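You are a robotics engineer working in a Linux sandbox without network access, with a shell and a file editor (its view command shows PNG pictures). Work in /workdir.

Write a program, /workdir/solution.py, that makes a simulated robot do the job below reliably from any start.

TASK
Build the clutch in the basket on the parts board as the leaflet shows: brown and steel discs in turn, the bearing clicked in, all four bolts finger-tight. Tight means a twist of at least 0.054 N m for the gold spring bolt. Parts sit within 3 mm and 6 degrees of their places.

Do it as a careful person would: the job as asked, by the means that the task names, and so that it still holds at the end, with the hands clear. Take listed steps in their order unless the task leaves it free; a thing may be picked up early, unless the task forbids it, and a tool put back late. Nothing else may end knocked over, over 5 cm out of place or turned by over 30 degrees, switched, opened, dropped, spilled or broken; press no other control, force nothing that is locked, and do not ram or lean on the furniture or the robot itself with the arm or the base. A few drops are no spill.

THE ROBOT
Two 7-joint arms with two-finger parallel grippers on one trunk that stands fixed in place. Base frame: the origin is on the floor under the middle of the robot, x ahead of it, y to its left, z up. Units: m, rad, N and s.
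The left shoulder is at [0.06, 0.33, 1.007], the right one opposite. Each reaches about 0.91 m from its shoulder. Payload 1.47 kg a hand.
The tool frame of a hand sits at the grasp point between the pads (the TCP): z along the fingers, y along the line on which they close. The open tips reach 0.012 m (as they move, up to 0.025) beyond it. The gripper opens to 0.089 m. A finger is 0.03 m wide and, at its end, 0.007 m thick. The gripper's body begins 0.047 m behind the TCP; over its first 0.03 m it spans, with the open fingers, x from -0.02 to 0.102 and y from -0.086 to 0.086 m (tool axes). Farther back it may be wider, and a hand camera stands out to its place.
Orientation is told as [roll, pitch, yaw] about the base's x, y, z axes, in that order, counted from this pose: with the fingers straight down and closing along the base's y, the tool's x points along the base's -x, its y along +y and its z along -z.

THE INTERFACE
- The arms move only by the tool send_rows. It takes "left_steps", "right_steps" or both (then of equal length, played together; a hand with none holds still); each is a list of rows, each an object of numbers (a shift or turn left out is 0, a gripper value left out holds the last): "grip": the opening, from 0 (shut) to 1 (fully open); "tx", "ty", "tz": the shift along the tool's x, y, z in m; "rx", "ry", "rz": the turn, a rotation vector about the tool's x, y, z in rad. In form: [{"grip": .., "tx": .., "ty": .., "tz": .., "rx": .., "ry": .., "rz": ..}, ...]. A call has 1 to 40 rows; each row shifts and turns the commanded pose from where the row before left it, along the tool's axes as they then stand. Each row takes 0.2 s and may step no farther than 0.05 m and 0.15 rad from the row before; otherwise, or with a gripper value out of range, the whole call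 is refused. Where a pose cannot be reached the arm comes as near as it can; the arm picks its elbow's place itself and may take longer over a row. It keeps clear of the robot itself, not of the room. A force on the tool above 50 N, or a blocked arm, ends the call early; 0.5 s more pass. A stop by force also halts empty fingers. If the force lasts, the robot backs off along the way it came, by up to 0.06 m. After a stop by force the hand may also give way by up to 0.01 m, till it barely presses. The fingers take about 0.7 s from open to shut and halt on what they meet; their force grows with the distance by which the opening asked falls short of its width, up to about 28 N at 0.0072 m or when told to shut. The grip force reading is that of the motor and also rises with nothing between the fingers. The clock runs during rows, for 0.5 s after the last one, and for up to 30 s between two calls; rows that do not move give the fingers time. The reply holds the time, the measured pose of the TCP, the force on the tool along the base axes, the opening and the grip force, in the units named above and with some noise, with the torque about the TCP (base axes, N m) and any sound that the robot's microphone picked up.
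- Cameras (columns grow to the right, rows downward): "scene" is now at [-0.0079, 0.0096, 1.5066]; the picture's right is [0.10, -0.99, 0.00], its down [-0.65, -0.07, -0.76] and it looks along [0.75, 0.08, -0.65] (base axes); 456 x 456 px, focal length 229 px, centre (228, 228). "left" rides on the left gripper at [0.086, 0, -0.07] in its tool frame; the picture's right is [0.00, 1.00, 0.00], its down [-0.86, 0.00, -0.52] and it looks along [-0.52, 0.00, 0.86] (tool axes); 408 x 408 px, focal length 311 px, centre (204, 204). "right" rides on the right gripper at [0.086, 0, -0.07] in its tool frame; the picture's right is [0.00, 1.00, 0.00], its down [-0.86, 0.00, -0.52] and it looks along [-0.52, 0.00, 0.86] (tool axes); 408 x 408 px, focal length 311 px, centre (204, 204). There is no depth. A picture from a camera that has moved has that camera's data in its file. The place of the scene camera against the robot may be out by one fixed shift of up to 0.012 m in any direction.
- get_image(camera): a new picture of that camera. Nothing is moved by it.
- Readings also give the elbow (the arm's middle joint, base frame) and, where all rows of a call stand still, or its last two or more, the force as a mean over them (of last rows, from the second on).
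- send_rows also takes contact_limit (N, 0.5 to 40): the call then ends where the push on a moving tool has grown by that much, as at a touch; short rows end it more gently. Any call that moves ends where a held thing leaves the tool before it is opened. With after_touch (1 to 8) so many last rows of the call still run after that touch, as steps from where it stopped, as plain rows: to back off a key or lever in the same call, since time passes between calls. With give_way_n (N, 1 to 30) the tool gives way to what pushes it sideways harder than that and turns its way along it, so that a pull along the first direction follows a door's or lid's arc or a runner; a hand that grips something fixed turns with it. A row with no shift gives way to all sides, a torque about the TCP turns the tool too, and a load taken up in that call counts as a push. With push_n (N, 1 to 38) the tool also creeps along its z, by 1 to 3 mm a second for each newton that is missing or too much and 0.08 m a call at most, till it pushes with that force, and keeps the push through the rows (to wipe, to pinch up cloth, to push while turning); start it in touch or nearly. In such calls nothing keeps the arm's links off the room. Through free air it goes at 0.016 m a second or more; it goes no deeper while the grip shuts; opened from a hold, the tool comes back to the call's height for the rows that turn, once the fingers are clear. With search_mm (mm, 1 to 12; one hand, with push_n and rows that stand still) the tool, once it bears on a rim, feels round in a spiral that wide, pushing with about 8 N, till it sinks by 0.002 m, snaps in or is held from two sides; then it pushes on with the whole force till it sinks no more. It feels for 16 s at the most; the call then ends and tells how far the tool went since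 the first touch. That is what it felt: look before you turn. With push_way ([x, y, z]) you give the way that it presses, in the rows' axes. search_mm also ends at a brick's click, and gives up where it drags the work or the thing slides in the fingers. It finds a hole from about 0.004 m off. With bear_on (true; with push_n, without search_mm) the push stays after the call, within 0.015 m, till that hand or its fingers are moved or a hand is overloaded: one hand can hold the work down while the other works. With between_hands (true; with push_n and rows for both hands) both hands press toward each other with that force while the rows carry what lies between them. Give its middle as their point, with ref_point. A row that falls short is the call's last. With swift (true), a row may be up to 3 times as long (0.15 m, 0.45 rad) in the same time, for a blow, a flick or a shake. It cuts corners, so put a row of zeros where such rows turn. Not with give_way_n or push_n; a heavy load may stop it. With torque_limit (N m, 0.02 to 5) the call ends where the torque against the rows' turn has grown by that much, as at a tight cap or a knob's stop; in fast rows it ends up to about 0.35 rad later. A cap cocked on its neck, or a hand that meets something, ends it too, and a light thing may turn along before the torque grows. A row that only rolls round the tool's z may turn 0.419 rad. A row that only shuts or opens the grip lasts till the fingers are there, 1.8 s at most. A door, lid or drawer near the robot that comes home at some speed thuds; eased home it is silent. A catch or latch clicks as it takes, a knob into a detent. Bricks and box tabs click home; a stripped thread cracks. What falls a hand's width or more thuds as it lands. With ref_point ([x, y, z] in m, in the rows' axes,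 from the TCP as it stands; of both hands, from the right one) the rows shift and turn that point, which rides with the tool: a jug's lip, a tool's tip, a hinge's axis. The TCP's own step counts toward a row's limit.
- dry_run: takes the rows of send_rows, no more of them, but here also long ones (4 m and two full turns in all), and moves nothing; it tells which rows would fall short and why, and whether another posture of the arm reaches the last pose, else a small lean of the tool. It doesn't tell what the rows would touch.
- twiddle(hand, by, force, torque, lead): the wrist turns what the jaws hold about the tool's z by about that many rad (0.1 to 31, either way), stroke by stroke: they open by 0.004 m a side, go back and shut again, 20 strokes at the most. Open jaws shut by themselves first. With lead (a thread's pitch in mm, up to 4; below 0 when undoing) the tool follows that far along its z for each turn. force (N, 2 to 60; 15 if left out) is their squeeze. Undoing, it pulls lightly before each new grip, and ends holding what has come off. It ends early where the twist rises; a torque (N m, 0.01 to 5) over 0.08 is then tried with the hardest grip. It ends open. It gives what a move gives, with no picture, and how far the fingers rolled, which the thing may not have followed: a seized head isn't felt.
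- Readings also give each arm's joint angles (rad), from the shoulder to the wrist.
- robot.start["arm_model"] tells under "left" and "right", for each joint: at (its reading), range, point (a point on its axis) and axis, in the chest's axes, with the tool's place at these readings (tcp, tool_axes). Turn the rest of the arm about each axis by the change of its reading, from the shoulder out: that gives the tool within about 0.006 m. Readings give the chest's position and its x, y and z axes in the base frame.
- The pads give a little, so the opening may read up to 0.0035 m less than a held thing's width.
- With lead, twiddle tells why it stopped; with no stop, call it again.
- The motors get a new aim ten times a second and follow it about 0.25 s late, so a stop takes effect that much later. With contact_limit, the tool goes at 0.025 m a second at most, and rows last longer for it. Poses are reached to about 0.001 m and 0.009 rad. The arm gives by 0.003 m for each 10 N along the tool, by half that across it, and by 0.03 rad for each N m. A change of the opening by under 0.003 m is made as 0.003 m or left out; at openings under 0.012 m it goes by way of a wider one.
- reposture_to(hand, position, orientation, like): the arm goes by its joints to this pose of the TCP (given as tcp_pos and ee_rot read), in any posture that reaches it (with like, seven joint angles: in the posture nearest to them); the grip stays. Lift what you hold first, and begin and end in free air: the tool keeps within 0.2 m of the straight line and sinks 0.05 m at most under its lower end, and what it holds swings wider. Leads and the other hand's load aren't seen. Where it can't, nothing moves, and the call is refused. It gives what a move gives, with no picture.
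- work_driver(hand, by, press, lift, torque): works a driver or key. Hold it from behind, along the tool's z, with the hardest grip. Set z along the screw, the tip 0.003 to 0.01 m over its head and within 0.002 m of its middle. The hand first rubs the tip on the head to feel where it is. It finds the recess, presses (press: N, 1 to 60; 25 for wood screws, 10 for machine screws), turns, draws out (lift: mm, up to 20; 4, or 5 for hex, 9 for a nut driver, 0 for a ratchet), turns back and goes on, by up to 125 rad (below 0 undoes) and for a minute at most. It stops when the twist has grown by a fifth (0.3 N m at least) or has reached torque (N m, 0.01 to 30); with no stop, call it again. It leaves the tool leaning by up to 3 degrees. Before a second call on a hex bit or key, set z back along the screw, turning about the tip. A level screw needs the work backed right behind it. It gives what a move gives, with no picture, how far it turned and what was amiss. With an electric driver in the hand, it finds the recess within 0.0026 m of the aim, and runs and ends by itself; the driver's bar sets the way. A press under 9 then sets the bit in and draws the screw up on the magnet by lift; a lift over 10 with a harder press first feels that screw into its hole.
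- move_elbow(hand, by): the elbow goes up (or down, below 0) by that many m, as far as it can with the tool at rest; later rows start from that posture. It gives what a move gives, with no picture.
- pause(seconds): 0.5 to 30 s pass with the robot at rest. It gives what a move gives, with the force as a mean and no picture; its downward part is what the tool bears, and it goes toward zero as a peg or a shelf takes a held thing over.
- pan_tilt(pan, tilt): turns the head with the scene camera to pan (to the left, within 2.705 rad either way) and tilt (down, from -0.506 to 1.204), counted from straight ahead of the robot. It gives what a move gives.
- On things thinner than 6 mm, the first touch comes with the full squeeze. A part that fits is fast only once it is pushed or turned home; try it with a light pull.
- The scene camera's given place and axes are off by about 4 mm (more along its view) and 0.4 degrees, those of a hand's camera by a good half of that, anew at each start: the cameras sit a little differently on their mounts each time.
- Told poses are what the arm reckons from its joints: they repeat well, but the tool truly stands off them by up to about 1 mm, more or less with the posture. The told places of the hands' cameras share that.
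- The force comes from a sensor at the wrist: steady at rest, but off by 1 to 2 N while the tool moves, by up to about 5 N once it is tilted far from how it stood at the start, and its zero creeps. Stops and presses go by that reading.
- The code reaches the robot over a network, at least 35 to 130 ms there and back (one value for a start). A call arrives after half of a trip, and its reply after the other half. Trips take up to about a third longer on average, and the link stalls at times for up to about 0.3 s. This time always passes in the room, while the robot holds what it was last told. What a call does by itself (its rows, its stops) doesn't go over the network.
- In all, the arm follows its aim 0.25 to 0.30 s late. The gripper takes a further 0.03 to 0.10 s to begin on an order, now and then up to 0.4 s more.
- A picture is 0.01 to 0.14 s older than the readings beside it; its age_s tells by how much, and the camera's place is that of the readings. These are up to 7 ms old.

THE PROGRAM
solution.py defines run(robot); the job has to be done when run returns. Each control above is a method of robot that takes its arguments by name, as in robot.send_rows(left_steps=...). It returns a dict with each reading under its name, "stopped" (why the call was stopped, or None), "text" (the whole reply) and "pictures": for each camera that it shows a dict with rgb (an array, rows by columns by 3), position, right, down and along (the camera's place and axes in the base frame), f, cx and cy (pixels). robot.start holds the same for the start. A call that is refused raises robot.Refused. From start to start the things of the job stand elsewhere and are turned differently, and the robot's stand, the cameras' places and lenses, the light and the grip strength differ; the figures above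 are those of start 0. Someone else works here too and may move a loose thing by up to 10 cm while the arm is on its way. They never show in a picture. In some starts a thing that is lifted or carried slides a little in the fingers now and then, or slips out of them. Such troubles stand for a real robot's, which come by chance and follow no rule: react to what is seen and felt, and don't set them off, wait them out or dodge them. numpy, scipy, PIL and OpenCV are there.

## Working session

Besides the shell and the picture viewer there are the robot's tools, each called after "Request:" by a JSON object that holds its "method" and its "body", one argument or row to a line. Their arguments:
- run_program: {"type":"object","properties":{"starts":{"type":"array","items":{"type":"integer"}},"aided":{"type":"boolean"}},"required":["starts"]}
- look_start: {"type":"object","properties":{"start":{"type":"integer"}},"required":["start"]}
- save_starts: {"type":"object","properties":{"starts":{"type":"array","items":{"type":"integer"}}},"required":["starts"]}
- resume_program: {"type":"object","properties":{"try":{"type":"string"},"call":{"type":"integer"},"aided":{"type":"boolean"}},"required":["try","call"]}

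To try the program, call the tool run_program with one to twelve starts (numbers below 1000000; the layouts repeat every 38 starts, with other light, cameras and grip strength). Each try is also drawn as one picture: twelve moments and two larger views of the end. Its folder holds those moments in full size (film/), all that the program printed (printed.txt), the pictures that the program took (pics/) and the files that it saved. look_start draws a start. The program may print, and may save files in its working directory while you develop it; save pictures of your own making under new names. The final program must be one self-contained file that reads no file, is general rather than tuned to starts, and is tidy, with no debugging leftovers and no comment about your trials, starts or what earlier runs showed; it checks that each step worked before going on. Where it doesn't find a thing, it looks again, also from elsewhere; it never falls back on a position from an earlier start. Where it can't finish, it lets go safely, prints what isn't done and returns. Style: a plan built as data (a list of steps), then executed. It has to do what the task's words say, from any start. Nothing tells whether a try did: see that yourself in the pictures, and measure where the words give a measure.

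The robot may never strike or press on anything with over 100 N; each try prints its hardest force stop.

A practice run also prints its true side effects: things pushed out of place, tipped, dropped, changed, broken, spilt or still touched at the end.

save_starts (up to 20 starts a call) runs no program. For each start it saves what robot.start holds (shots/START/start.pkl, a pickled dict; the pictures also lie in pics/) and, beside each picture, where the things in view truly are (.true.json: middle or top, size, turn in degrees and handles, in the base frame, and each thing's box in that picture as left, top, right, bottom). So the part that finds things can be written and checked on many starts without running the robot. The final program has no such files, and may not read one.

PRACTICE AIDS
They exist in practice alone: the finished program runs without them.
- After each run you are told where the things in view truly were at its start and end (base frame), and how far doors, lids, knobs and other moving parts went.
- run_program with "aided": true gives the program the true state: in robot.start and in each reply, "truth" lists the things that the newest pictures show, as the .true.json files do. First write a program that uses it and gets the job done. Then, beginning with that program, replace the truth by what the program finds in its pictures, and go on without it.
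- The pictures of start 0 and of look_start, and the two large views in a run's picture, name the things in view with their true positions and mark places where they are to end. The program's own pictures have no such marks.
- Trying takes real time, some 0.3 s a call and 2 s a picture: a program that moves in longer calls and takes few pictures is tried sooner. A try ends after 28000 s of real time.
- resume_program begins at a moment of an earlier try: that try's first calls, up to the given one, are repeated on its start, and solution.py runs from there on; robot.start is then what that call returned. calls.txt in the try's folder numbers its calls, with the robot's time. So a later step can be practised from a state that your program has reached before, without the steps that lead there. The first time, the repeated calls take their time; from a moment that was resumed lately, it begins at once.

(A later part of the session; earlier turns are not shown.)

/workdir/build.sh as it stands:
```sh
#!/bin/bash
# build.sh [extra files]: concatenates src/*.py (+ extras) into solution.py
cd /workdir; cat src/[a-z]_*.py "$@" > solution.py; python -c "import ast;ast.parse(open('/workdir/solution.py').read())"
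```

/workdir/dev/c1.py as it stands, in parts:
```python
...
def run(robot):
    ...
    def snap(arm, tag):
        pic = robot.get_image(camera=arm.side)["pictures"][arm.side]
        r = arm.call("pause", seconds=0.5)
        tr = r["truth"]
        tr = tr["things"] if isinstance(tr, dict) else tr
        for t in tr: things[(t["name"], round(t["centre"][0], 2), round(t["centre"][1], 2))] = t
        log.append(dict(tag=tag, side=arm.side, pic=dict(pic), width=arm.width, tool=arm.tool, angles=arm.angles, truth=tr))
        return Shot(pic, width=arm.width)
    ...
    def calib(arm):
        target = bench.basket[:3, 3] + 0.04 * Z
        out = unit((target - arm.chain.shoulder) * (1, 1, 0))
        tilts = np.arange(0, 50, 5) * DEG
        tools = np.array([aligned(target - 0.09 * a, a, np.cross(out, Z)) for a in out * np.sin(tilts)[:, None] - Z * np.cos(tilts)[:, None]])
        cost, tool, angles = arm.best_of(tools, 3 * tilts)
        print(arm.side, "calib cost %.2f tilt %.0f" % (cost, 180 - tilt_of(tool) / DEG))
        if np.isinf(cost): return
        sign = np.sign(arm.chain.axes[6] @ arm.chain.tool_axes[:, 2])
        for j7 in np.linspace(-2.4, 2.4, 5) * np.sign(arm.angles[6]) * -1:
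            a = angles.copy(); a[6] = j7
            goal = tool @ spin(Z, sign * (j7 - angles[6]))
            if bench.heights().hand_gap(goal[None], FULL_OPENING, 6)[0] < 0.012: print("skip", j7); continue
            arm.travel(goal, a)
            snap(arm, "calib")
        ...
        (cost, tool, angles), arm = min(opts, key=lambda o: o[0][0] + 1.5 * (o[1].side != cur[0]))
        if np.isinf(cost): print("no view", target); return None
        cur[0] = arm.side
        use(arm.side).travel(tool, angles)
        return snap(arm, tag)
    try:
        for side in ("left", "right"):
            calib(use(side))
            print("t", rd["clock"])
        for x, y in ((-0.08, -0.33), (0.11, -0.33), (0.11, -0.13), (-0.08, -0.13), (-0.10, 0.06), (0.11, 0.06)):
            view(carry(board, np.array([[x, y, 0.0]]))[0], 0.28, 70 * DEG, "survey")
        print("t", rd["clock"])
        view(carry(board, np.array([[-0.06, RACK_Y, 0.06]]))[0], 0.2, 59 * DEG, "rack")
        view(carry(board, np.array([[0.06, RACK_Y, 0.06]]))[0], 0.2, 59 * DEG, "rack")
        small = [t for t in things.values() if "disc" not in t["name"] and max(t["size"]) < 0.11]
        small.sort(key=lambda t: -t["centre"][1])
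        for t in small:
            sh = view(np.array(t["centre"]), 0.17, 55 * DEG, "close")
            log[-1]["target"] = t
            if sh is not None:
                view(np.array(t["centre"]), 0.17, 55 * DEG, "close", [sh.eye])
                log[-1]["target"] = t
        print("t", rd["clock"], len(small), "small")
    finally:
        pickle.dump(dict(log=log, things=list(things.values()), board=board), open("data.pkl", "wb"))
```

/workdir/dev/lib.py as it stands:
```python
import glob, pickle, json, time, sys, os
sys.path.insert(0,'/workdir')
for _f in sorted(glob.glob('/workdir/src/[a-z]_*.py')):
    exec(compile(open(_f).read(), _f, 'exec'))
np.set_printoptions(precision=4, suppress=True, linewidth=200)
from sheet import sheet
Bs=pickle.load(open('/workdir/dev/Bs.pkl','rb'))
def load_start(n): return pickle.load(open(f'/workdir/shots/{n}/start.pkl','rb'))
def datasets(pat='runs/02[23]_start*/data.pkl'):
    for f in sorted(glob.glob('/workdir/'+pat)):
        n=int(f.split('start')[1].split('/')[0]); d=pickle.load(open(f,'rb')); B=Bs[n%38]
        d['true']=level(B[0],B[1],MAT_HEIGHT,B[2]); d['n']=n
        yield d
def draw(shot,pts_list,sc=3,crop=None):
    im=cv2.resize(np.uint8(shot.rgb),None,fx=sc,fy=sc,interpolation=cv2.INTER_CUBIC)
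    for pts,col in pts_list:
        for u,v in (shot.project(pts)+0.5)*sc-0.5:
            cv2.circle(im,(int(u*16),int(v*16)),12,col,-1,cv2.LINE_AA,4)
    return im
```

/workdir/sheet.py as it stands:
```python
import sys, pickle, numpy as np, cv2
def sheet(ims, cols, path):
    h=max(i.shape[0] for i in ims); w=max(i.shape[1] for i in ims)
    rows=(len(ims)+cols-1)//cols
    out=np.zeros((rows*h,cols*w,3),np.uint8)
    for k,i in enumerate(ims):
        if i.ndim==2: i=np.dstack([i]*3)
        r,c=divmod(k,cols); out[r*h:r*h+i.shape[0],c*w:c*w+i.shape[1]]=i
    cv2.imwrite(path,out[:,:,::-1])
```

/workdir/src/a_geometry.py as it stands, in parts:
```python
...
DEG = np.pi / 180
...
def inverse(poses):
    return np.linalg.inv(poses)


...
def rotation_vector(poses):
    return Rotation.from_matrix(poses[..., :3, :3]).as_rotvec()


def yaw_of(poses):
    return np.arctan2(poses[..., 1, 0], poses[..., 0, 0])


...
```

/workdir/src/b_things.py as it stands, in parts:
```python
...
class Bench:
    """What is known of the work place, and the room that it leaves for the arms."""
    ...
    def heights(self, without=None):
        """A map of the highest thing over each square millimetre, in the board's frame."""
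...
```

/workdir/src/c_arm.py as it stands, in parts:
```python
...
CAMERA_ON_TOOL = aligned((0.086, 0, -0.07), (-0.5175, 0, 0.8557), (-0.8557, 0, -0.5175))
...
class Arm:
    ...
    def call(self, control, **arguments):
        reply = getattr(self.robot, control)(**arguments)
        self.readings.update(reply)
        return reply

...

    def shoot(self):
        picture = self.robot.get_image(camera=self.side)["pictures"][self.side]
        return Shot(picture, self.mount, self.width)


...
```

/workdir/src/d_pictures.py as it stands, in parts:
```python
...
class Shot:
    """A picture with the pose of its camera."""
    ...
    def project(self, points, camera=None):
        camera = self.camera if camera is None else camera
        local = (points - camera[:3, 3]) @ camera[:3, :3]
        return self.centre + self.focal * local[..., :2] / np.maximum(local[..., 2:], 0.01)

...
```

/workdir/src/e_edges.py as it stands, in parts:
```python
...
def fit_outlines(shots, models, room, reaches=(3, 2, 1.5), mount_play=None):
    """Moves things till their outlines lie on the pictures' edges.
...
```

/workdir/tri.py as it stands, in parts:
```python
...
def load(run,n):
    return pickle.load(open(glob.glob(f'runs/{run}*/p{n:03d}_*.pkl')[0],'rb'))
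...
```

```bash
cd /workdir; cat > t5.py <<'EOF'
exec(open('dev/lib.py').read())
cal=pickle.load(open('dev/cal.pkl','rb'))
for d in datasets():
  for side in ('left','right'):
    if (d['n'],side[0]) not in ((32,'l'),(24,'r'),(27,'l'),(12,'l')): continue
    b,m=cal[d['n'],side]; room=Bench(d['true']).heights()
    print(d['n'],side)
    for e in d['log']:
        if e['side']==side and e['tag']=='calib':
            s=Shot(e['pic'],m,e['width']); rel=inverse(CAMERA_ON_TOOL)@inverse(e['tool'])@s.told
            (b1,),_,q1=fit_outlines([s],[(np.vstack([BASKET_OUTLINE,MAT_OUTLINE]),b,(3,3,3,0,0,2))],room)
            x=inverse(b)@b1
            print('  ',np.round(rel[:3,3]*1e3,2),np.round(rotation_vector(rel)/DEG,2),e['pic'].get('age_s'),e['pic']['f'],'fit',np.round(x[:3,3]*1e3,2),round(yaw_of(x)/DEG,2),round(q1,2),np.round(e['angles'],2))
EOF
python t5.py
```

```text
12 left
   [-1.16  0.07  0.04] [0.01 0.08 0.09] 0.043 311.3 fit [-0.09 -0.08  0.19] -0.04 0.98 [ 0.71  0.34 -0.16  1.85  0.06  0.95 -2.44]
   [-0.11 -0.05 -0.41] [ 0.   -0.03 -0.12] 0.023 311.3 fit [-0.04 -0.01  0.25] -0.01 0.99 [ 0.86  0.35 -0.33  1.85  0.14  0.96 -1.3 ]
   [0.78 0.18 0.11] [-0.07 -0.09 -0.04] 0.027 311.3 fit [-0.21  0.2  -0.66] -0.01 0.96 [ 0.57  0.34 -0.    1.86  0.    0.95 -0.  ]
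   [-0.09  1.06  0.56] [ 0.1  -0.03 -0.09] 0.044 311.3 fit [ 0.03  0.   -0.16] 0.04 0.89 [ 0.7   0.34 -0.15  1.85  0.06  0.96  1.16]
   [-0.87  0.76  0.11] [-0.01  0.1   0.07] 0.035 311.3 fit [0.01 0.   0.1 ] -0.0 0.93 [ 0.84  0.35 -0.3   1.85  0.13  0.96  2.31]
24 right
   [1.15 0.77 0.17] [-0.   -0.03 -0.15] 0.092 311.3 fit [-0.17 -0.27  0.17] 0.03 0.98 [ 0.74  1.02  0.    0.82 -0.    1.04  2.4 ]
   [-0.02  1.61 -0.65] [ 0.07 -0.12 -0.28] 0.105 311.3 fit [1.04 0.25 1.13] -0.05 0.96 [ 0.67  1.03  0.18  0.82 -0.18  1.05  1.26]
   [-1.1   0.87  0.34] [ 0.16  0.06 -0.2 ] 0.098 311.3 fit [-0.05 -0.01  0.1 ] -0.03 0.97 [ 0.6   1.04  0.34  0.81 -0.34  1.06  0.12]
   [-0.94 -0.04 -0.03] [ 0.04  0.07 -0.03] 0.103 311.3 fit [ 0.12  0.05 -0.22] 0.03 0.96 [ 0.73  1.02  0.03  0.81 -0.02  1.04 -1.19]
   [-0.1   0.14 -0.66] [-0.05  0.11 -0.07] 0.103 311.3 fit [-0.23 -0.35  0.64] -0.06 0.94 [ 0.65  1.03  0.22  0.8  -0.22  1.06 -2.32]
27 left
   [-1.07  1.04 -0.07] [0.1  0.01 0.03] 0.124 311.3 fit [-0.06 -0.19 -0.65] 0.06 0.91 [ 0.37  0.68 -0.01  1.31  0.01  1.15  2.4 ]
   [0.31 1.   0.65] [-0.02 -0.12  0.15] 0.13 311.3 fit [0.03 0.02 0.09] 0.06 0.88 [ 0.24  0.69  0.18  1.31 -0.13  1.15  1.27]
   [ 0.93  0.48 -0.3 ] [ 0.05 -0.14  0.08] 0.13 311.3 fit [ 0.   -0.    0.27] 0.03 0.97 [ 0.11  0.72  0.38  1.3  -0.27  1.17  0.15]
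   [ 0.46 -0.6   0.22] [-0.01  0.03  0.12] 0.111 311.3 fit [ 0.22 -0.02 -0.94] -0.05 0.97 [ 0.35  0.69  0.02  1.3  -0.01  1.16 -1.2 ]
   [-0.51  0.1  -0.61] [-0.02 -0.08  0.11] 0.112 311.3 fit [0.5 0.4 0.5] 0.07 0.94 [ 0.2   0.7   0.25  1.31 -0.18  1.16 -2.3 ]
32 left
   [0.94 1.04 0.39] [-0.04 -0.06  0.05] 0.117 311.3 fit [-0.07  0.04  0.04] 0.05 0.95 [ 0.61  0.67 -0.18  1.35  0.12  1.14 -2.47]
   [-0.46  1.22  0.51] [ 0.07 -0.08 -0.07] 0.141 311.3 fit [ 0.1  -0.19  0.53] -0.02 0.94 [ 0.78  0.7  -0.42  1.34  0.29  1.16 -1.36]
   [-0.73  0.37  0.2 ] [ 0.1  -0.12  0.02] 0.109 311.3 fit [-0.53  0.22 -0.88] 0.04 0.96 [ 0.48  0.66  0.01  1.36 -0.    1.13  0.  ]
   [-0.42 -0.53 -0.35] [0.07 0.08 0.  ] 0.133 311.3 fit [ 0.03 -0.01 -0.12] -0.02 0.88 [ 0.63  0.66 -0.2   1.35  0.13  1.13  1.13]
   [ 0.51  0.25 -1.37] [-0.03  0.04  0.06] 0.121 311.3 fit [ 0.14 -0.53  1.62] 0.03 0.94 [ 0.5   0.66 -0.01  1.35  0.01  1.13  2.4 ]
```

```bash
cd /workdir; python - <<'EOF'
exec(open('dev/lib.py').read())
ims=[]
for d in datasets():
    for e in d['log']:
        if e['tag']=='close':
            s=Shot(e['pic'],width=e['width']); u,v=s.project(np.array(e['target']['centre'])).astype(int)
            im=np.uint8(s.rgb)[v-45:v+45,u-45:u+45][::-1,::-1]
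            ims.append(cv2.resize(np.ascontiguousarray(im),None,fx=2,fy=2,interpolation=cv2.INTER_CUBIC))
sheet(ims,10,'v/a.png')
EOF
```

```text
(no output)
```

View /workdir/v/a.png

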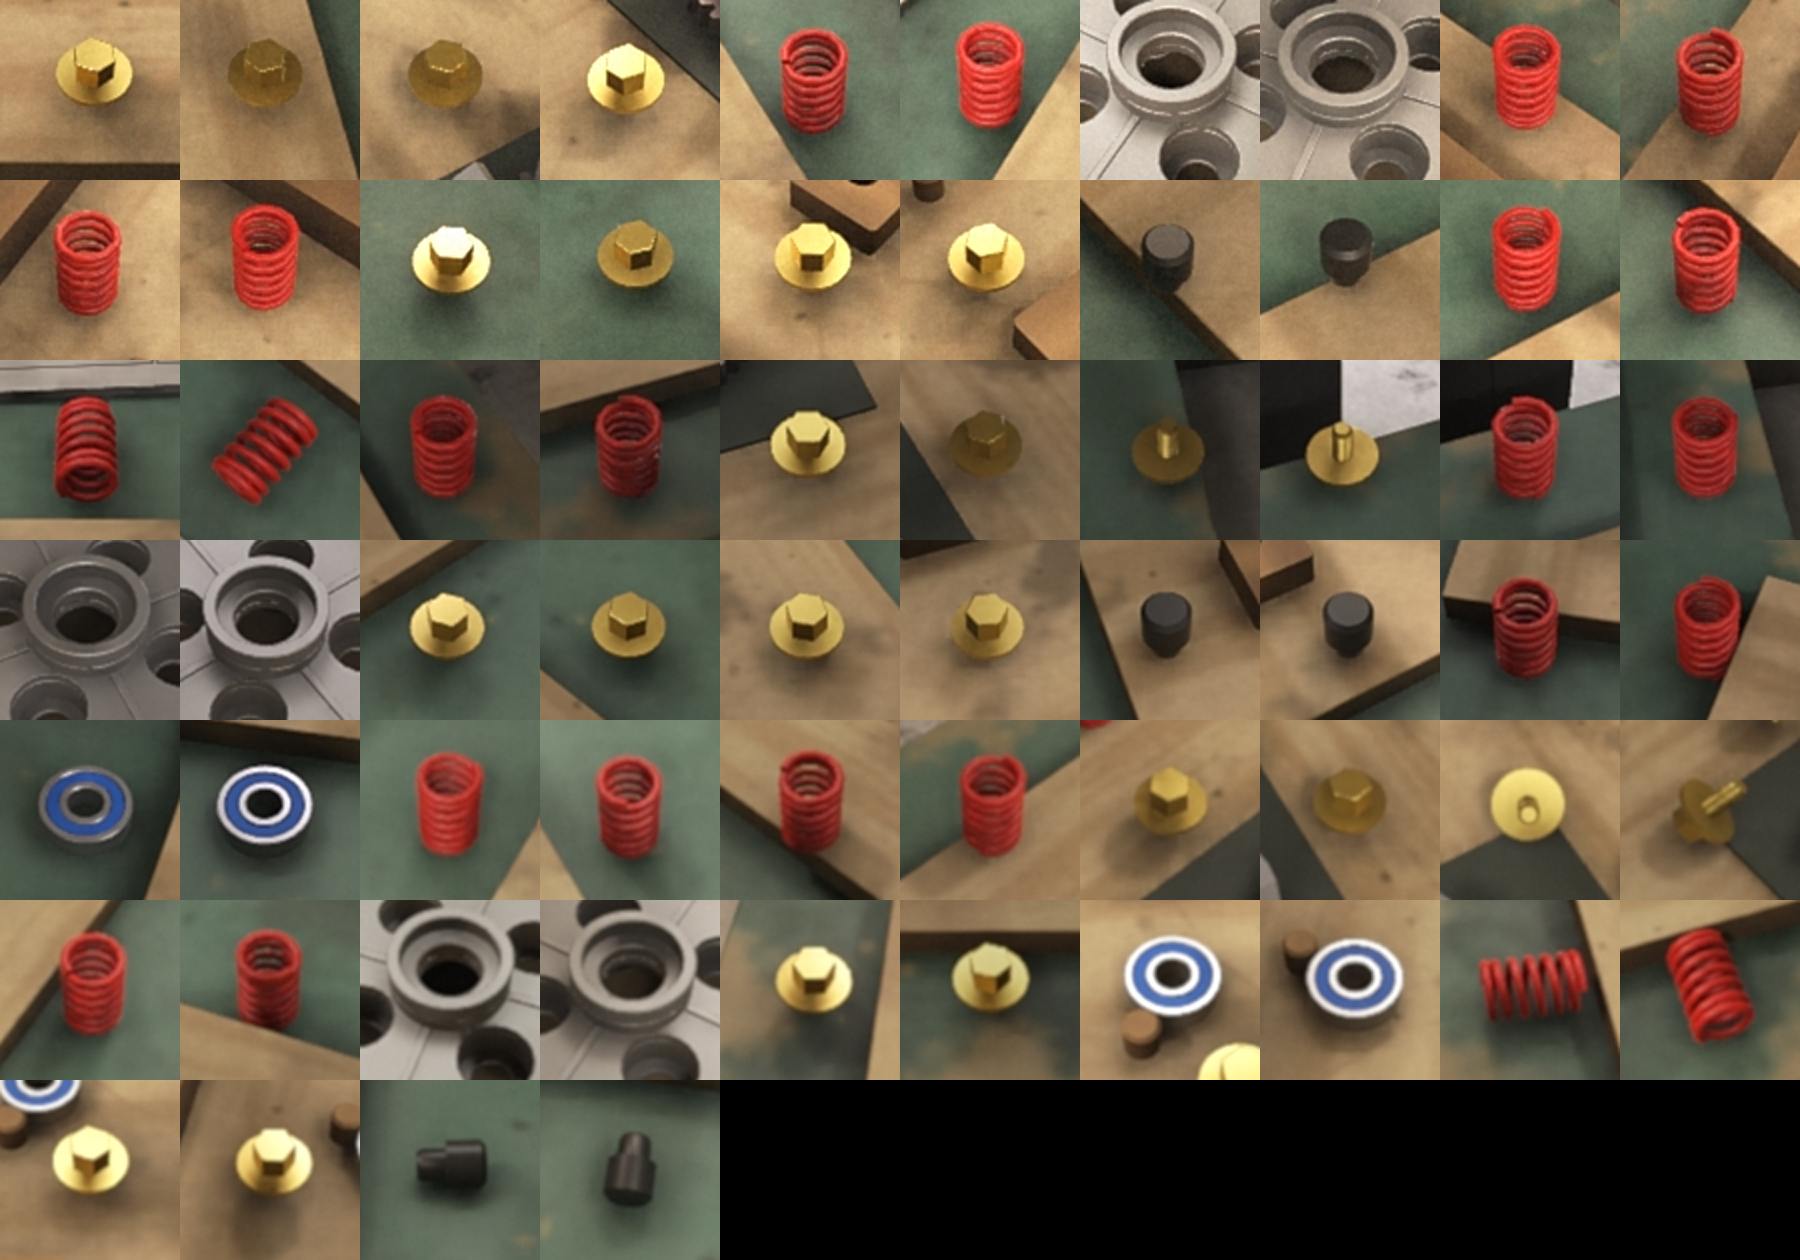

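```bash
cd /workdir; python - <<'EOF'
s=open('src/c_arm.py').read()
s=s.replace('''    def shoot(self):
''','''    def shoot(self):
        self.call("pause", seconds=0.5)
''')
open('src/c_arm.py','w').write(s)
s=open('dev/c1.py').read()
s=s.replace('''        pic = robot.get_image(''','''        arm.call("pause", seconds=0.5)
        pic = robot.get_image(''')
s=s.replace('max(t["size"]) < 0.11','max(t.get("size",[1])) < 0.11')
s=s.replace('0.17, 55 * DEG, "close", [sh.eye]','0.17, 42 * DEG, "close", [sh.eye]')
s=s.replace('''print(arm.side, "calib cost''','''0 and print(arm.side, "calib cost''').replace('''print("t", rd["clock"])''','pass')
open('dev/c1.py','w').write(s)
EOF
./build.sh dev/c1.py
```

```text
(no output)
```

Request:
{"method": "run_program", "body": {
  "starts": [45,48,51,54,65,70,72,62],
  "aided": true
}}

```text
start 45: the program ran to its end; ended at 300 s after 183 calls; force stops 0; side effects: none; picture: runs/024_start45/film.png
truly, at the start (base frame, m): brown friction disc middle [0.607, 0.298, 0.81], turned -90.0 degrees; steel clutch disc middle [0.751, 0.298, 0.805], turned -90.0 degrees; brown friction disc middle [0.643, 0.298, 0.81], turned -90.0 degrees; steel clutch disc middle [0.787, 0.298, 0.805], turned -90.0 degrees; brown friction disc middle [0.679, 0.298, 0.81], turned -90.0 degrees; steel clutch disc middle [0.823, 0.298, 0.805], turned -90.0 degrees; brown friction disc middle [0.715, 0.298, 0.81], turned -90.0 degrees; four-cup pressure plate middle [0.785, -0.09, 0.765], turned -90.0 degrees; red clutch spring middle [0.878, -0.216, 0.754], turned -43.0 degrees; gold spring bolt middle [0.733, -0.281, 0.751], turned -174.0 degrees
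truly, at the end (base frame, m): brown friction disc middle [0.607, 0.298, 0.81], turned -90.0 degrees; steel clutch disc middle [0.751, 0.298, 0.805], turned -90.0 degrees; brown friction disc middle [0.643, 0.298, 0.81], turned -90.0 degrees; steel clutch disc middle [0.787, 0.298, 0.805], turned -90.0 degrees; brown friction disc middle [0.679, 0.298, 0.81], turned -90.0 degrees; steel clutch disc middle [0.823, 0.298, 0.805], turned -90.0 degrees; brown friction disc middle [0.715, 0.298, 0.81], turned -90.0 degrees; four-cup pressure plate middle [0.785, -0.09, 0.765], turned -90.0 degrees; red clutch spring middle [0.604, -0.082, 0.766], turned -169.0 degrees; red clutch spring middle [0.576, -0.042, 0.766], turned -98.0 degrees; red clutch spring middle [0.878, -0.216, 0.754], turned -43.0 degrees; black lifter pin middle [0.655, -0.241, 0.761], turned -143.0 degrees; gold spring bolt middle [0.663, -0.016, 0.763], turned 77.0 degrees; gold spring bolt middle [0.73, -0.178, 0.763], turned -138.0 degrees; gold spring bolt middle [0.611, -0.016, 0.763], turned 78.0 degrees; gold spring bolt middle [0.733, -0.281, 0.751], turned -174.0 degrees
t 300.1 11 small

start 48: the program ran to its end; ended at 281 s after 184 calls; force stops 0; side effects: none; picture: runs/024_start48/film.png
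truly, at the start (base frame, m): brown friction disc middle [0.254, 0.534, 0.81], turned -45.0 degrees; steel clutch disc middle [0.356, 0.636, 0.805], turned -45.0 degrees; brown friction disc middle [0.279, 0.559, 0.81], turned -45.0 degrees; steel clutch disc middle [0.381, 0.661, 0.805], turned -45.0 degrees; brown friction disc middle [0.305, 0.585, 0.81], turned -45.0 degrees; steel clutch disc middle [0.407, 0.687, 0.805], turned -45.0 degrees; brown friction disc middle [0.33, 0.61, 0.81], turned -45.0 degrees; four-cup pressure plate middle [0.654, 0.385, 0.765], turned -45.0 degrees; red clutch spring middle [0.56, 0.607, 0.749], turned -41.0 degrees; red clutch spring middle [0.701, 0.311, 0.766], turned 9.0 degrees; red clutch spring middle [0.408, 0.306, 0.754], turned 86.0 degrees; red clutch spring middle [0.712, 0.227, 0.766], turned 45.0 degrees; black lifter pin middle [0.804, 0.32, 0.761], turned 72.0 degrees; gold spring bolt middle [0.681, 0.473, 0.751], turned -163.0 degrees; gold spring bolt middle [0.631, 0.244, 0.763], turned 140.0 degrees; gold spring bolt middle [0.465, 0.253, 0.751], turned 162.0 degrees
truly, at the end (base frame, m): steel clutch disc middle [0.407, 0.687, 0.805], turned -45.0 degrees; brown friction disc middle [0.33, 0.61, 0.81], turned -45.0 degrees; four-cup pressure plate middle [0.581, 0.362, 0.765], turned -46.0 degrees; gold spring bolt middle [0.576, 0.136, 0.751], turned -34.0 degrees; clutch basket with hub middle [0.484, 0.47, 0.782], turned -45.0 degrees; clutch parts board middle [0.499, 0.442, 0.758], turned -45.0 degrees
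t 281.4 11 small

start 51: the program ran to its end; ended at 284 s after 175 calls; force stops 0; side effects: none; picture: runs/024_start51/film.png
truly, at the start (base frame, m): brown friction disc middle [0.457, 0.348, 0.81], turned -90.0 degrees; steel clutch disc middle [0.601, 0.348, 0.805], turned -90.0 degrees; brown friction disc middle [0.493, 0.348, 0.81], turned -90.0 degrees; steel clutch disc middle [0.637, 0.348, 0.805], turned -90.0 degrees; brown friction disc middle [0.529, 0.348, 0.81], turned -90.0 degrees; steel clutch disc middle [0.673, 0.348, 0.805], turned -90.0 degrees; brown friction disc middle [0.565, 0.348, 0.81], turned -90.0 degrees; four-cup pressure plate middle [0.653, -0.022, 0.765], turned 73.0 degrees; red clutch spring middle [0.587, -0.133, 0.766], turned -151.0 degrees; red clutch spring middle [0.396, 0.065, 0.754], turned 90.0 degrees; red clutch spring middle [0.463, 0.091, 0.766], turned 49.0 degrees; red clutch spring middle [0.723, -0.187, 0.754], turned 54.0 degrees; black lifter pin middle [0.499, -0.234, 0.75], turned -171.0 degrees; gold spring bolt middle [0.409, 0.14, 0.751], turned -35.0 degrees; gold spring bolt middle [0.719, -0.122, 0.751], turned 133.0 degrees; gold spring bolt middle [0.483, 0.038, 0.762], turned 157.0 degrees
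truly, at the end (base frame, m): brown friction disc middle [0.457, 0.348, 0.81], turned -90.0 degrees; steel clutch disc middle [0.601, 0.348, 0.805], turned -90.0 degrees; brown friction disc middle [0.493, 0.348, 0.81], turned -90.0 degrees; steel clutch disc middle [0.637, 0.348, 0.805], turned -90.0 degrees; brown friction disc middle [0.529, 0.348, 0.81], turned -90.0 degrees; steel clutch disc middle [0.673, 0.348, 0.805], turned -90.0 degrees; brown friction disc middle [0.565, 0.348, 0.81], turned -90.0 degrees; four-cup pressure plate middle [0.653, -0.022, 0.765], turned 73.0 degrees; red clutch spring middle [0.587, -0.133, 0.766], turned -151.0 degrees; red clutch spring middle [0.723, -0.187, 0.754], turned 54.0 degrees; black lifter pin middle [0.499, -0.234, 0.75], turned -171.0 degrees; gold spring bolt middle [0.719, -0.122, 0.751], turned 133.0 degrees; blue release bearing middle [0.42, -0.204, 0.752], turned 36.0 degrees; clutch basket with hub middle [0.575, 0.14, 0.782], turned -90.0 degrees; clutch parts board middle [0.565, 0.11, 0.758], turned -90.0 degrees
t 284.1 11 small

start 54: the program ran to its end; ended at 302 s after 191 calls; force stops 0; side effects: none; picture: runs/024_start54/film.png
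truly, at the start (base frame, m): brown friction disc middle [0.457, 0.248, 0.81], turned -90.0 degrees; steel clutch disc middle [0.601, 0.248, 0.805], turned -90.0 degrees; brown friction disc middle [0.493, 0.248, 0.81], turned -90.0 degrees; steel clutch disc middle [0.637, 0.248, 0.805], turned -90.0 degrees; brown friction disc middle [0.529, 0.248, 0.81], turned -90.0 degrees; steel clutch disc middle [0.673, 0.248, 0.805], turned -90.0 degrees; brown friction disc middle [0.565, 0.248, 0.81], turned -90.0 degrees; four-cup pressure plate middle [0.635, -0.14, 0.765], turned -90.0 degrees; red clutch spring middle [0.745, -0.233, 0.754], turned -104.0 degrees; red clutch spring middle [0.442, -0.136, 0.766], turned 25.0 degrees; red clutch spring middle [0.501, -0.072, 0.766], turned 43.0 degrees; red clutch spring middle [0.402, -0.317, 0.754], turned 146.0 degrees; black lifter pin middle [0.578, -0.348, 0.749], turned 24.0 degrees; gold spring bolt middle [0.7, 0.112, 0.763], turned 163.0 degrees; gold spring bolt middle [0.43, -0.199, 0.763], turned -109.0 degrees; gold spring bolt middle [0.588, -0.233, 0.763], turned -71.0 degrees
truly, at the end (base frame, m): brown friction disc middle [0.457, 0.248, 0.81], turned -90.0 degrees; steel clutch disc middle [0.601, 0.248, 0.805], turned -90.0 degrees; brown friction disc middle [0.493, 0.248, 0.81], turned -90.0 degrees; steel clutch disc middle [0.637, 0.248, 0.805], turned -90.0 degrees; brown friction disc middle [0.529, 0.248, 0.81], turned -90.0 degrees; steel clutch disc middle [0.673, 0.248, 0.805], turned -90.0 degrees; brown friction disc middle [0.565, 0.248, 0.81], turned -90.0 degrees; four-cup pressure plate middle [0.635, -0.14, 0.765], turned -90.0 degrees; red clutch spring middle [0.442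, -0.136, 0.766], turned 25.0 degrees; red clutch spring middle [0.402, -0.317, 0.754], turned 146.0 degrees; black lifter pin middle [0.578, -0.348, 0.749], turned 24.0 degrees; gold spring bolt middle [0.43, -0.199, 0.763], turned -109.0 degrees; gold spring bolt middle [0.588, -0.233, 0.763], turned -71.0 degrees; gold spring bolt middle [0.637, -0.248, 0.763], turned -70.0 degrees; blue release bearing middle [0.647, -0.315, 0.752], turned -118.0 degrees; clutch basket with hub middle [0.575, 0.04, 0.782], turned -90.0 degrees
t 302.3 11 small

start 65: the program ran to its end; ended at 283 s after 182 calls; force stops 0; side effects: none; picture: runs/024_start65/film.png
truly, at the start (base frame, m): brown friction disc middle [0.557, 0.298, 0.81], turned -90.0 degrees; steel clutch disc middle [0.701, 0.298, 0.805], turned -90.0 degrees; brown friction disc middle [0.593, 0.298, 0.81], turned -90.0 degrees; steel clutch disc middle [0.737, 0.298, 0.805], turned -90.0 degrees; brown friction disc middle [0.629, 0.298, 0.81], turned -90.0 degrees; steel clutch disc middle [0.773, 0.298, 0.805], turned -90.0 degrees; brown friction disc middle [0.665, 0.298, 0.81], turned -90.0 degrees; four-cup pressure plate middle [0.749, -0.105, 0.765], turned -134.0 degrees; red clutch spring middle [0.604, -0.119, 0.766], turned 114.0 degrees; red clutch spring middle [0.569, 0.021, 0.766], turned -142.0 degrees; red clutch spring middle [0.529, -0.135, 0.766], turned -119.0 degrees; red clutch spring middle [0.568, -0.283, 0.749], turned 0.0 degrees; black lifter pin middle [0.539, -0.218, 0.761], turned -95.0 degrees; gold spring bolt middle [0.627, -0.054, 0.763], turned -5.0 degrees; gold spring bolt middle [0.496, -0.177, 0.751], turned -180.0 degrees; gold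 spring bolt middle [0.502, 0.011, 0.751], turned 5.0 degrees
truly, at the end (base frame, m): brown friction disc middle [0.557, 0.298, 0.81], turned -90.0 degrees; steel clutch disc middle [0.701, 0.298, 0.805], turned -90.0 degrees; brown friction disc middle [0.593, 0.298, 0.81], turned -90.0 degrees; steel clutch disc middle [0.737, 0.298, 0.805], turned -90.0 degrees; brown friction disc middle [0.629, 0.298, 0.81], turned -90.0 degrees; steel clutch disc middle [0.773, 0.298, 0.805], turned -90.0 degrees; brown friction disc middle [0.665, 0.298, 0.81], turned -90.0 degrees; four-cup pressure plate middle [0.749, -0.105, 0.765], turned -134.0 degrees; red clutch spring middle [0.604, -0.119, 0.766], turned 114.0 degrees; red clutch spring middle [0.569, 0.021, 0.766], turned -142.0 degrees; red clutch spring middle [0.529, -0.135, 0.766], turned -119.0 degrees; red clutch spring middle [0.568, -0.283, 0.749], turned 0.0 degrees; black lifter pin middle [0.539, -0.218, 0.761], turned -95.0 degrees; gold spring bolt middle [0.627, -0.054, 0.763], turned -5.0 degrees; gold spring bolt middle [0.496, -0.177, 0.751], turned -180.0 degrees; gold spring bolt middle [0.502, 0.011, 0.751], turned 5.0 degrees
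t 282.8 11 small

start 70: the program ran to its end; ended at 311 s after 187 calls; force stops 0; side effects: none; picture: runs/024_start70/film.png
truly, at the start (base frame, m): brown friction disc middle [0.507, 0.248, 0.81], turned -90.0 degrees; steel clutch disc middle [0.651, 0.248, 0.805], turned -90.0 degrees; brown friction disc middle [0.543, 0.248, 0.81], turned -90.0 degrees; steel clutch disc middle [0.687, 0.248, 0.805], turned -90.0 degrees; brown friction disc middle [0.579, 0.248, 0.81], turned -90.0 degrees; steel clutch disc middle [0.723, 0.248, 0.805], turned -90.0 degrees; brown friction disc middle [0.615, 0.248, 0.81], turned -90.0 degrees; four-cup pressure plate middle [0.635, -0.104, 0.765], turned 3.0 degrees; red clutch spring middle [0.457, 0.026, 0.754], turned 137.0 degrees; red clutch spring middle [0.81, -0.23, 0.754], turned -99.0 degrees; red clutch spring middle [0.46, -0.293, 0.754], turned 146.0 degrees; black lifter pin middle [0.755, -0.338, 0.747], turned 1.0 degrees; gold spring bolt middle [0.479, -0.026, 0.763], turned 158.0 degrees; gold spring bolt middle [0.63, -0.22, 0.763], turned -173.0 degrees; gold spring bolt middle [0.438, -0.123, 0.751], turned -160.0 degrees; gold spring bolt middle [0.511, -0.304, 0.763], turned -174.0 degrees
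truly, at the end (base frame, m): brown friction disc middle [0.507, 0.248, 0.81], turned -90.0 degrees; steel clutch disc middle [0.651, 0.248, 0.805], turned -90.0 degrees; brown friction disc middle [0.543, 0.248, 0.81], turned -90.0 degrees; steel clutch disc middle [0.687, 0.248, 0.805], turned -90.0 degrees; brown friction disc middle [0.579, 0.248, 0.81], turned -90.0 degrees; steel clutch disc middle [0.723, 0.248, 0.805], turned -90.0 degrees; brown friction disc middle [0.615, 0.248, 0.81], turned -90.0 degrees; four-cup pressure plate middle [0.635, -0.104, 0.765], turned 3.0 degrees; red clutch spring middle [0.81, -0.23, 0.754], turned -99.0 degrees; black lifter pin middle [0.755, -0.338, 0.747], turned 1.0 degrees; gold spring bolt middle [0.63, -0.22, 0.763], turned -173.0 degrees; blue release bearing middle [0.706, -0.264, 0.756], turned 49.0 degrees; clutch basket with hub middle [0.625, 0.04, 0.782], turned -90.0 degrees; clutch parts board middle [0.615, 0.01, 0.758], turned -90.0 degrees; clutch leaflet middle [0.938, 0.096, 0.873], turned -101.0 degrees
t 310.6 11 small

start 72: the program ran to its end; ended at 288 s after 179 calls; force stops 0; side effects: none; picture: runs/024_start72/film.png
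truly, at the start (base frame, m): brown friction disc middle [0.457, 0.248, 0.81], turned -90.0 degrees; steel clutch disc middle [0.601, 0.248, 0.805], turned -90.0 degrees; brown friction disc middle [0.493, 0.248, 0.81], turned -90.0 degrees; steel clutch disc middle [0.637, 0.248, 0.805], turned -90.0 degrees; brown friction disc middle [0.529, 0.248, 0.81], turned -90.0 degrees; steel clutch disc middle [0.673, 0.248, 0.805], turned -90.0 degrees; brown friction disc middle [0.565, 0.248, 0.81], turned -90.0 degrees; four-cup pressure plate middle [0.643, -0.118, 0.765], turned -139.0 degrees; red clutch spring middle [0.484, 0.05, 0.766], turned -108.0 degrees; red clutch spring middle [0.73, 0.074, 0.754], turned -39.0 degrees; red clutch spring middle [0.43, -0.177, 0.766], turned -24.0 degrees; red clutch spring middle [0.622, -0.289, 0.766], turned -1.0 degrees; black lifter pin middle [0.57, -0.348, 0.747], turned 117.0 degrees; gold spring bolt middle [0.504, -0.13, 0.763], turned -118.0 degrees; gold spring bolt middle [0.434, 0.018, 0.763], turned -150.0 degrees; gold spring bolt middle [0.667, -0.226, 0.763], turned -112.0 degrees
truly, at the end (base frame, m): brown friction disc middle [0.457, 0.248, 0.81], turned -90.0 degrees; steel clutch disc middle [0.601, 0.248, 0.805], turned -90.0 degrees; brown friction disc middle [0.493, 0.248, 0.81], turned -90.0 degrees; steel clutch disc middle [0.637, 0.248, 0.805], turned -90.0 degrees; brown friction disc middle [0.529, 0.248, 0.81], turned -90.0 degrees; steel clutch disc middle [0.673, 0.248, 0.805], turned -90.0 degrees; brown friction disc middle [0.565, 0.248, 0.81], turned -90.0 degrees; four-cup pressure plate middle [0.643, -0.118, 0.765], turned -139.0 degrees; red clutch spring middle [0.484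, 0.05, 0.766], turned -108.0 degrees; red clutch spring middle [0.43, -0.177, 0.766], turned -24.0 degrees; red clutch spring middle [0.549, -0.284, 0.766], turned -2.0 degrees; black lifter pin middle [0.57, -0.348, 0.747], turned 117.0 degrees; gold spring bolt middle [0.504, -0.13, 0.763], turned -118.0 degrees; gold spring bolt middle [0.434, 0.018, 0.763], turned -150.0 degrees; gold spring bolt middle [0.544, -0.246, 0.763], turned -34.0 degrees; clutch basket with hub middle [0.575, 0.04, 0.782], turned -90.0 degrees
t 287.6 11 small

start 62: the program crashed; ended at 0 s after 0 calls; force stops 0; side effects: none; picture: runs/024_start62/film.png
truly, at the start (base frame, m): brown friction disc middle [0.507, 0.398, 0.81], turned -90.0 degrees; steel clutch disc middle [0.651, 0.398, 0.805], turned -90.0 degrees; brown friction disc middle [0.543, 0.398, 0.81], turned -90.0 degrees; steel clutch disc middle [0.687, 0.398, 0.805], turned -90.0 degrees; brown friction disc middle [0.579, 0.398, 0.81], turned -90.0 degrees; steel clutch disc middle [0.723, 0.398, 0.805], turned -90.0 degrees; brown friction disc middle [0.615, 0.398, 0.81], turned -90.0 degrees; four-cup pressure plate middle [0.672, -0.008, 0.765], turned 87.0 degrees; red clutch spring middle [0.56, 0.076, 0.766], turned -172.0 degrees; red clutch spring middle [0.452, -0.059, 0.749], turned 89.0 degrees; red clutch spring middle [0.59, -0.052, 0.766], turned -90.0 degrees; red clutch spring middle [0.653, -0.177, 0.754], turned 48.0 degrees; black lifter pin middle [0.797, -0.137, 0.749], turned 170.0 degrees; gold spring bolt middle [0.453, 0.144, 0.751], turned -93.0 degrees; gold spring bolt middle [0.466, 0.22, 0.751], turned 98.0 degrees; gold spring bolt middle [0.516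, 0.097, 0.763], turned -33.0 degrees
truly, at the end (base frame, m): brown friction disc middle [0.507, 0.398, 0.81], turned -90.0 degrees; steel clutch disc middle [0.651, 0.398, 0.805], turned -90.0 degrees; brown friction disc middle [0.543, 0.398, 0.81], turned -90.0 degrees; steel clutch disc middle [0.687, 0.398, 0.805], turned -90.0 degrees; brown friction disc middle [0.579, 0.398, 0.81], turned -90.0 degrees; steel clutch disc middle [0.723, 0.398, 0.805], turned -90.0 degrees; brown friction disc middle [0.615, 0.398, 0.81], turned -90.0 degrees; four-cup pressure plate middle [0.672, -0.008, 0.765], turned 87.0 degrees; red clutch spring middle [0.56, 0.076, 0.766], turned -172.0 degrees; red clutch spring middle [0.452, -0.059, 0.749], turned 89.0 degrees; red clutch spring middle [0.59, -0.052, 0.766], turned -90.0 degrees; red clutch spring middle [0.653, -0.177, 0.754], turned 48.0 degrees; black lifter pin middle [0.797, -0.137, 0.749], turned 170.0 degrees; gold spring bolt middle [0.453, 0.144, 0.751], turned -93.0 degrees; gold spring bolt middle [0.466, 0.22, 0.751], turned 98.0 degrees; gold spring bolt middle [0.516, 0.097, 0.763], turned -33.0 degrees
Traceback (most recent call last):
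  File "solution.py", line 834, in run
    calib(use(side))
          ~~~^^^^^^
  File "solution.py", line 808, in use
    if a.side != side: a.park()
                       ~~~~~~^^
  File "solution.py", line 516, in park
    self.travel(spot)
    ~~~~~~~~~~~^^^^^^
  File "solution.py", line 479, in travel
    raise Setback(f"the {self.side} arm can't reach where it has to go")
<run_path>.Setback: the right arm can't reach where it has to go
```

```bash
cd /workdir; ls runs/024_start62 runs/024_start62/pics runs/024_start62/film | head -30; python - <<'EOF'
exec(open('dev/lib.py').read())
d=pickle.load(open('runs/024_start62/data.pkl','rb')); print(d['board'])
EOF
```

```text
runs/024_start62:
data.pkl
film
film.png
pics
printed.txt
solution.py

runs/024_start62/film:
00_0s.png
01_0s.png
02_0s.png
03_0s.png
04_0s.png
05_0s.png
06_0s.png
07_0s.png
08_0s.png
09_0s.png
10_0s.png
11_0s.png

runs/024_start62/pics:
000_left.json
000_left.png
000_right.json
000_right.png
000_scene.json
000_scene.png
[[1.    0.    0.    0.624]
 [0.    1.    0.    0.18 ]
 [0.    0.    1.    0.754]
 [0.    0.    0.    1.   ]]
```

Request:
{"method": "save_starts", "body": {
  "starts": [62,100,138,86,124,162,103,141,87,125,74,112,83,121,300,400,500,600,700,800]
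}}

```text
shots/62: start.pkl, pics/000_scene.true.json, pics/000_right.true.json, pics/000_left.true.json
shots/100: start.pkl, pics/000_scene.true.json, pics/000_right.true.json, pics/000_left.true.json
shots/138: start.pkl, pics/000_scene.true.json, pics/000_right.true.json, pics/000_left.true.json
shots/86: start.pkl, pics/000_scene.true.json, pics/000_right.true.json, pics/000_left.true.json
shots/124: start.pkl, pics/000_scene.true.json, pics/000_right.true.json, pics/000_left.true.json
shots/162: start.pkl, pics/000_scene.true.json, pics/000_right.true.json, pics/000_left.true.json
shots/103: start.pkl, pics/000_scene.true.json, pics/000_right.true.json, pics/000_left.true.json
shots/141: start.pkl, pics/000_scene.true.json, pics/000_right.true.json, pics/000_left.true.json
shots/87: start.pkl, pics/000_scene.true.json, pics/000_right.true.json, pics/000_left.true.json
shots/125: start.pkl, pics/000_scene.true.json, pics/000_right.true.json, pics/000_left.true.json
shots/74: start.pkl, pics/000_scene.true.json, pics/000_right.true.json, pics/000_left.true.json
shots/112: start.pkl, pics/000_scene.true.json, pics/000_right.true.json, pics/000_left.true.json
shots/83: start.pkl, pics/000_scene.true.json, pics/000_right.true.json, pics/000_left.true.json
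shots/121: start.pkl, pics/000_scene.true.json, pics/000_right.true.json, pics/000_left.true.json
shots/300: start.pkl, pics/000_scene.true.json, pics/000_right.true.json, pics/000_left.true.json
shots/400: start.pkl, pics/000_scene.true.json, pics/000_right.true.json, pics/000_left.true.json
shots/500: start.pkl, pics/000_scene.true.json, pics/000_right.true.json, pics/000_left.true.json
shots/600: start.pkl, pics/000_scene.true.json, pics/000_right.true.json, pics/000_left.true.json
shots/700: start.pkl, pics/000_scene.true.json, pics/000_right.true.json, pics/000_left.true.json
shots/800: start.pkl, pics/000_scene.true.json, pics/000_right.true.json, pics/000_left.true.json
```

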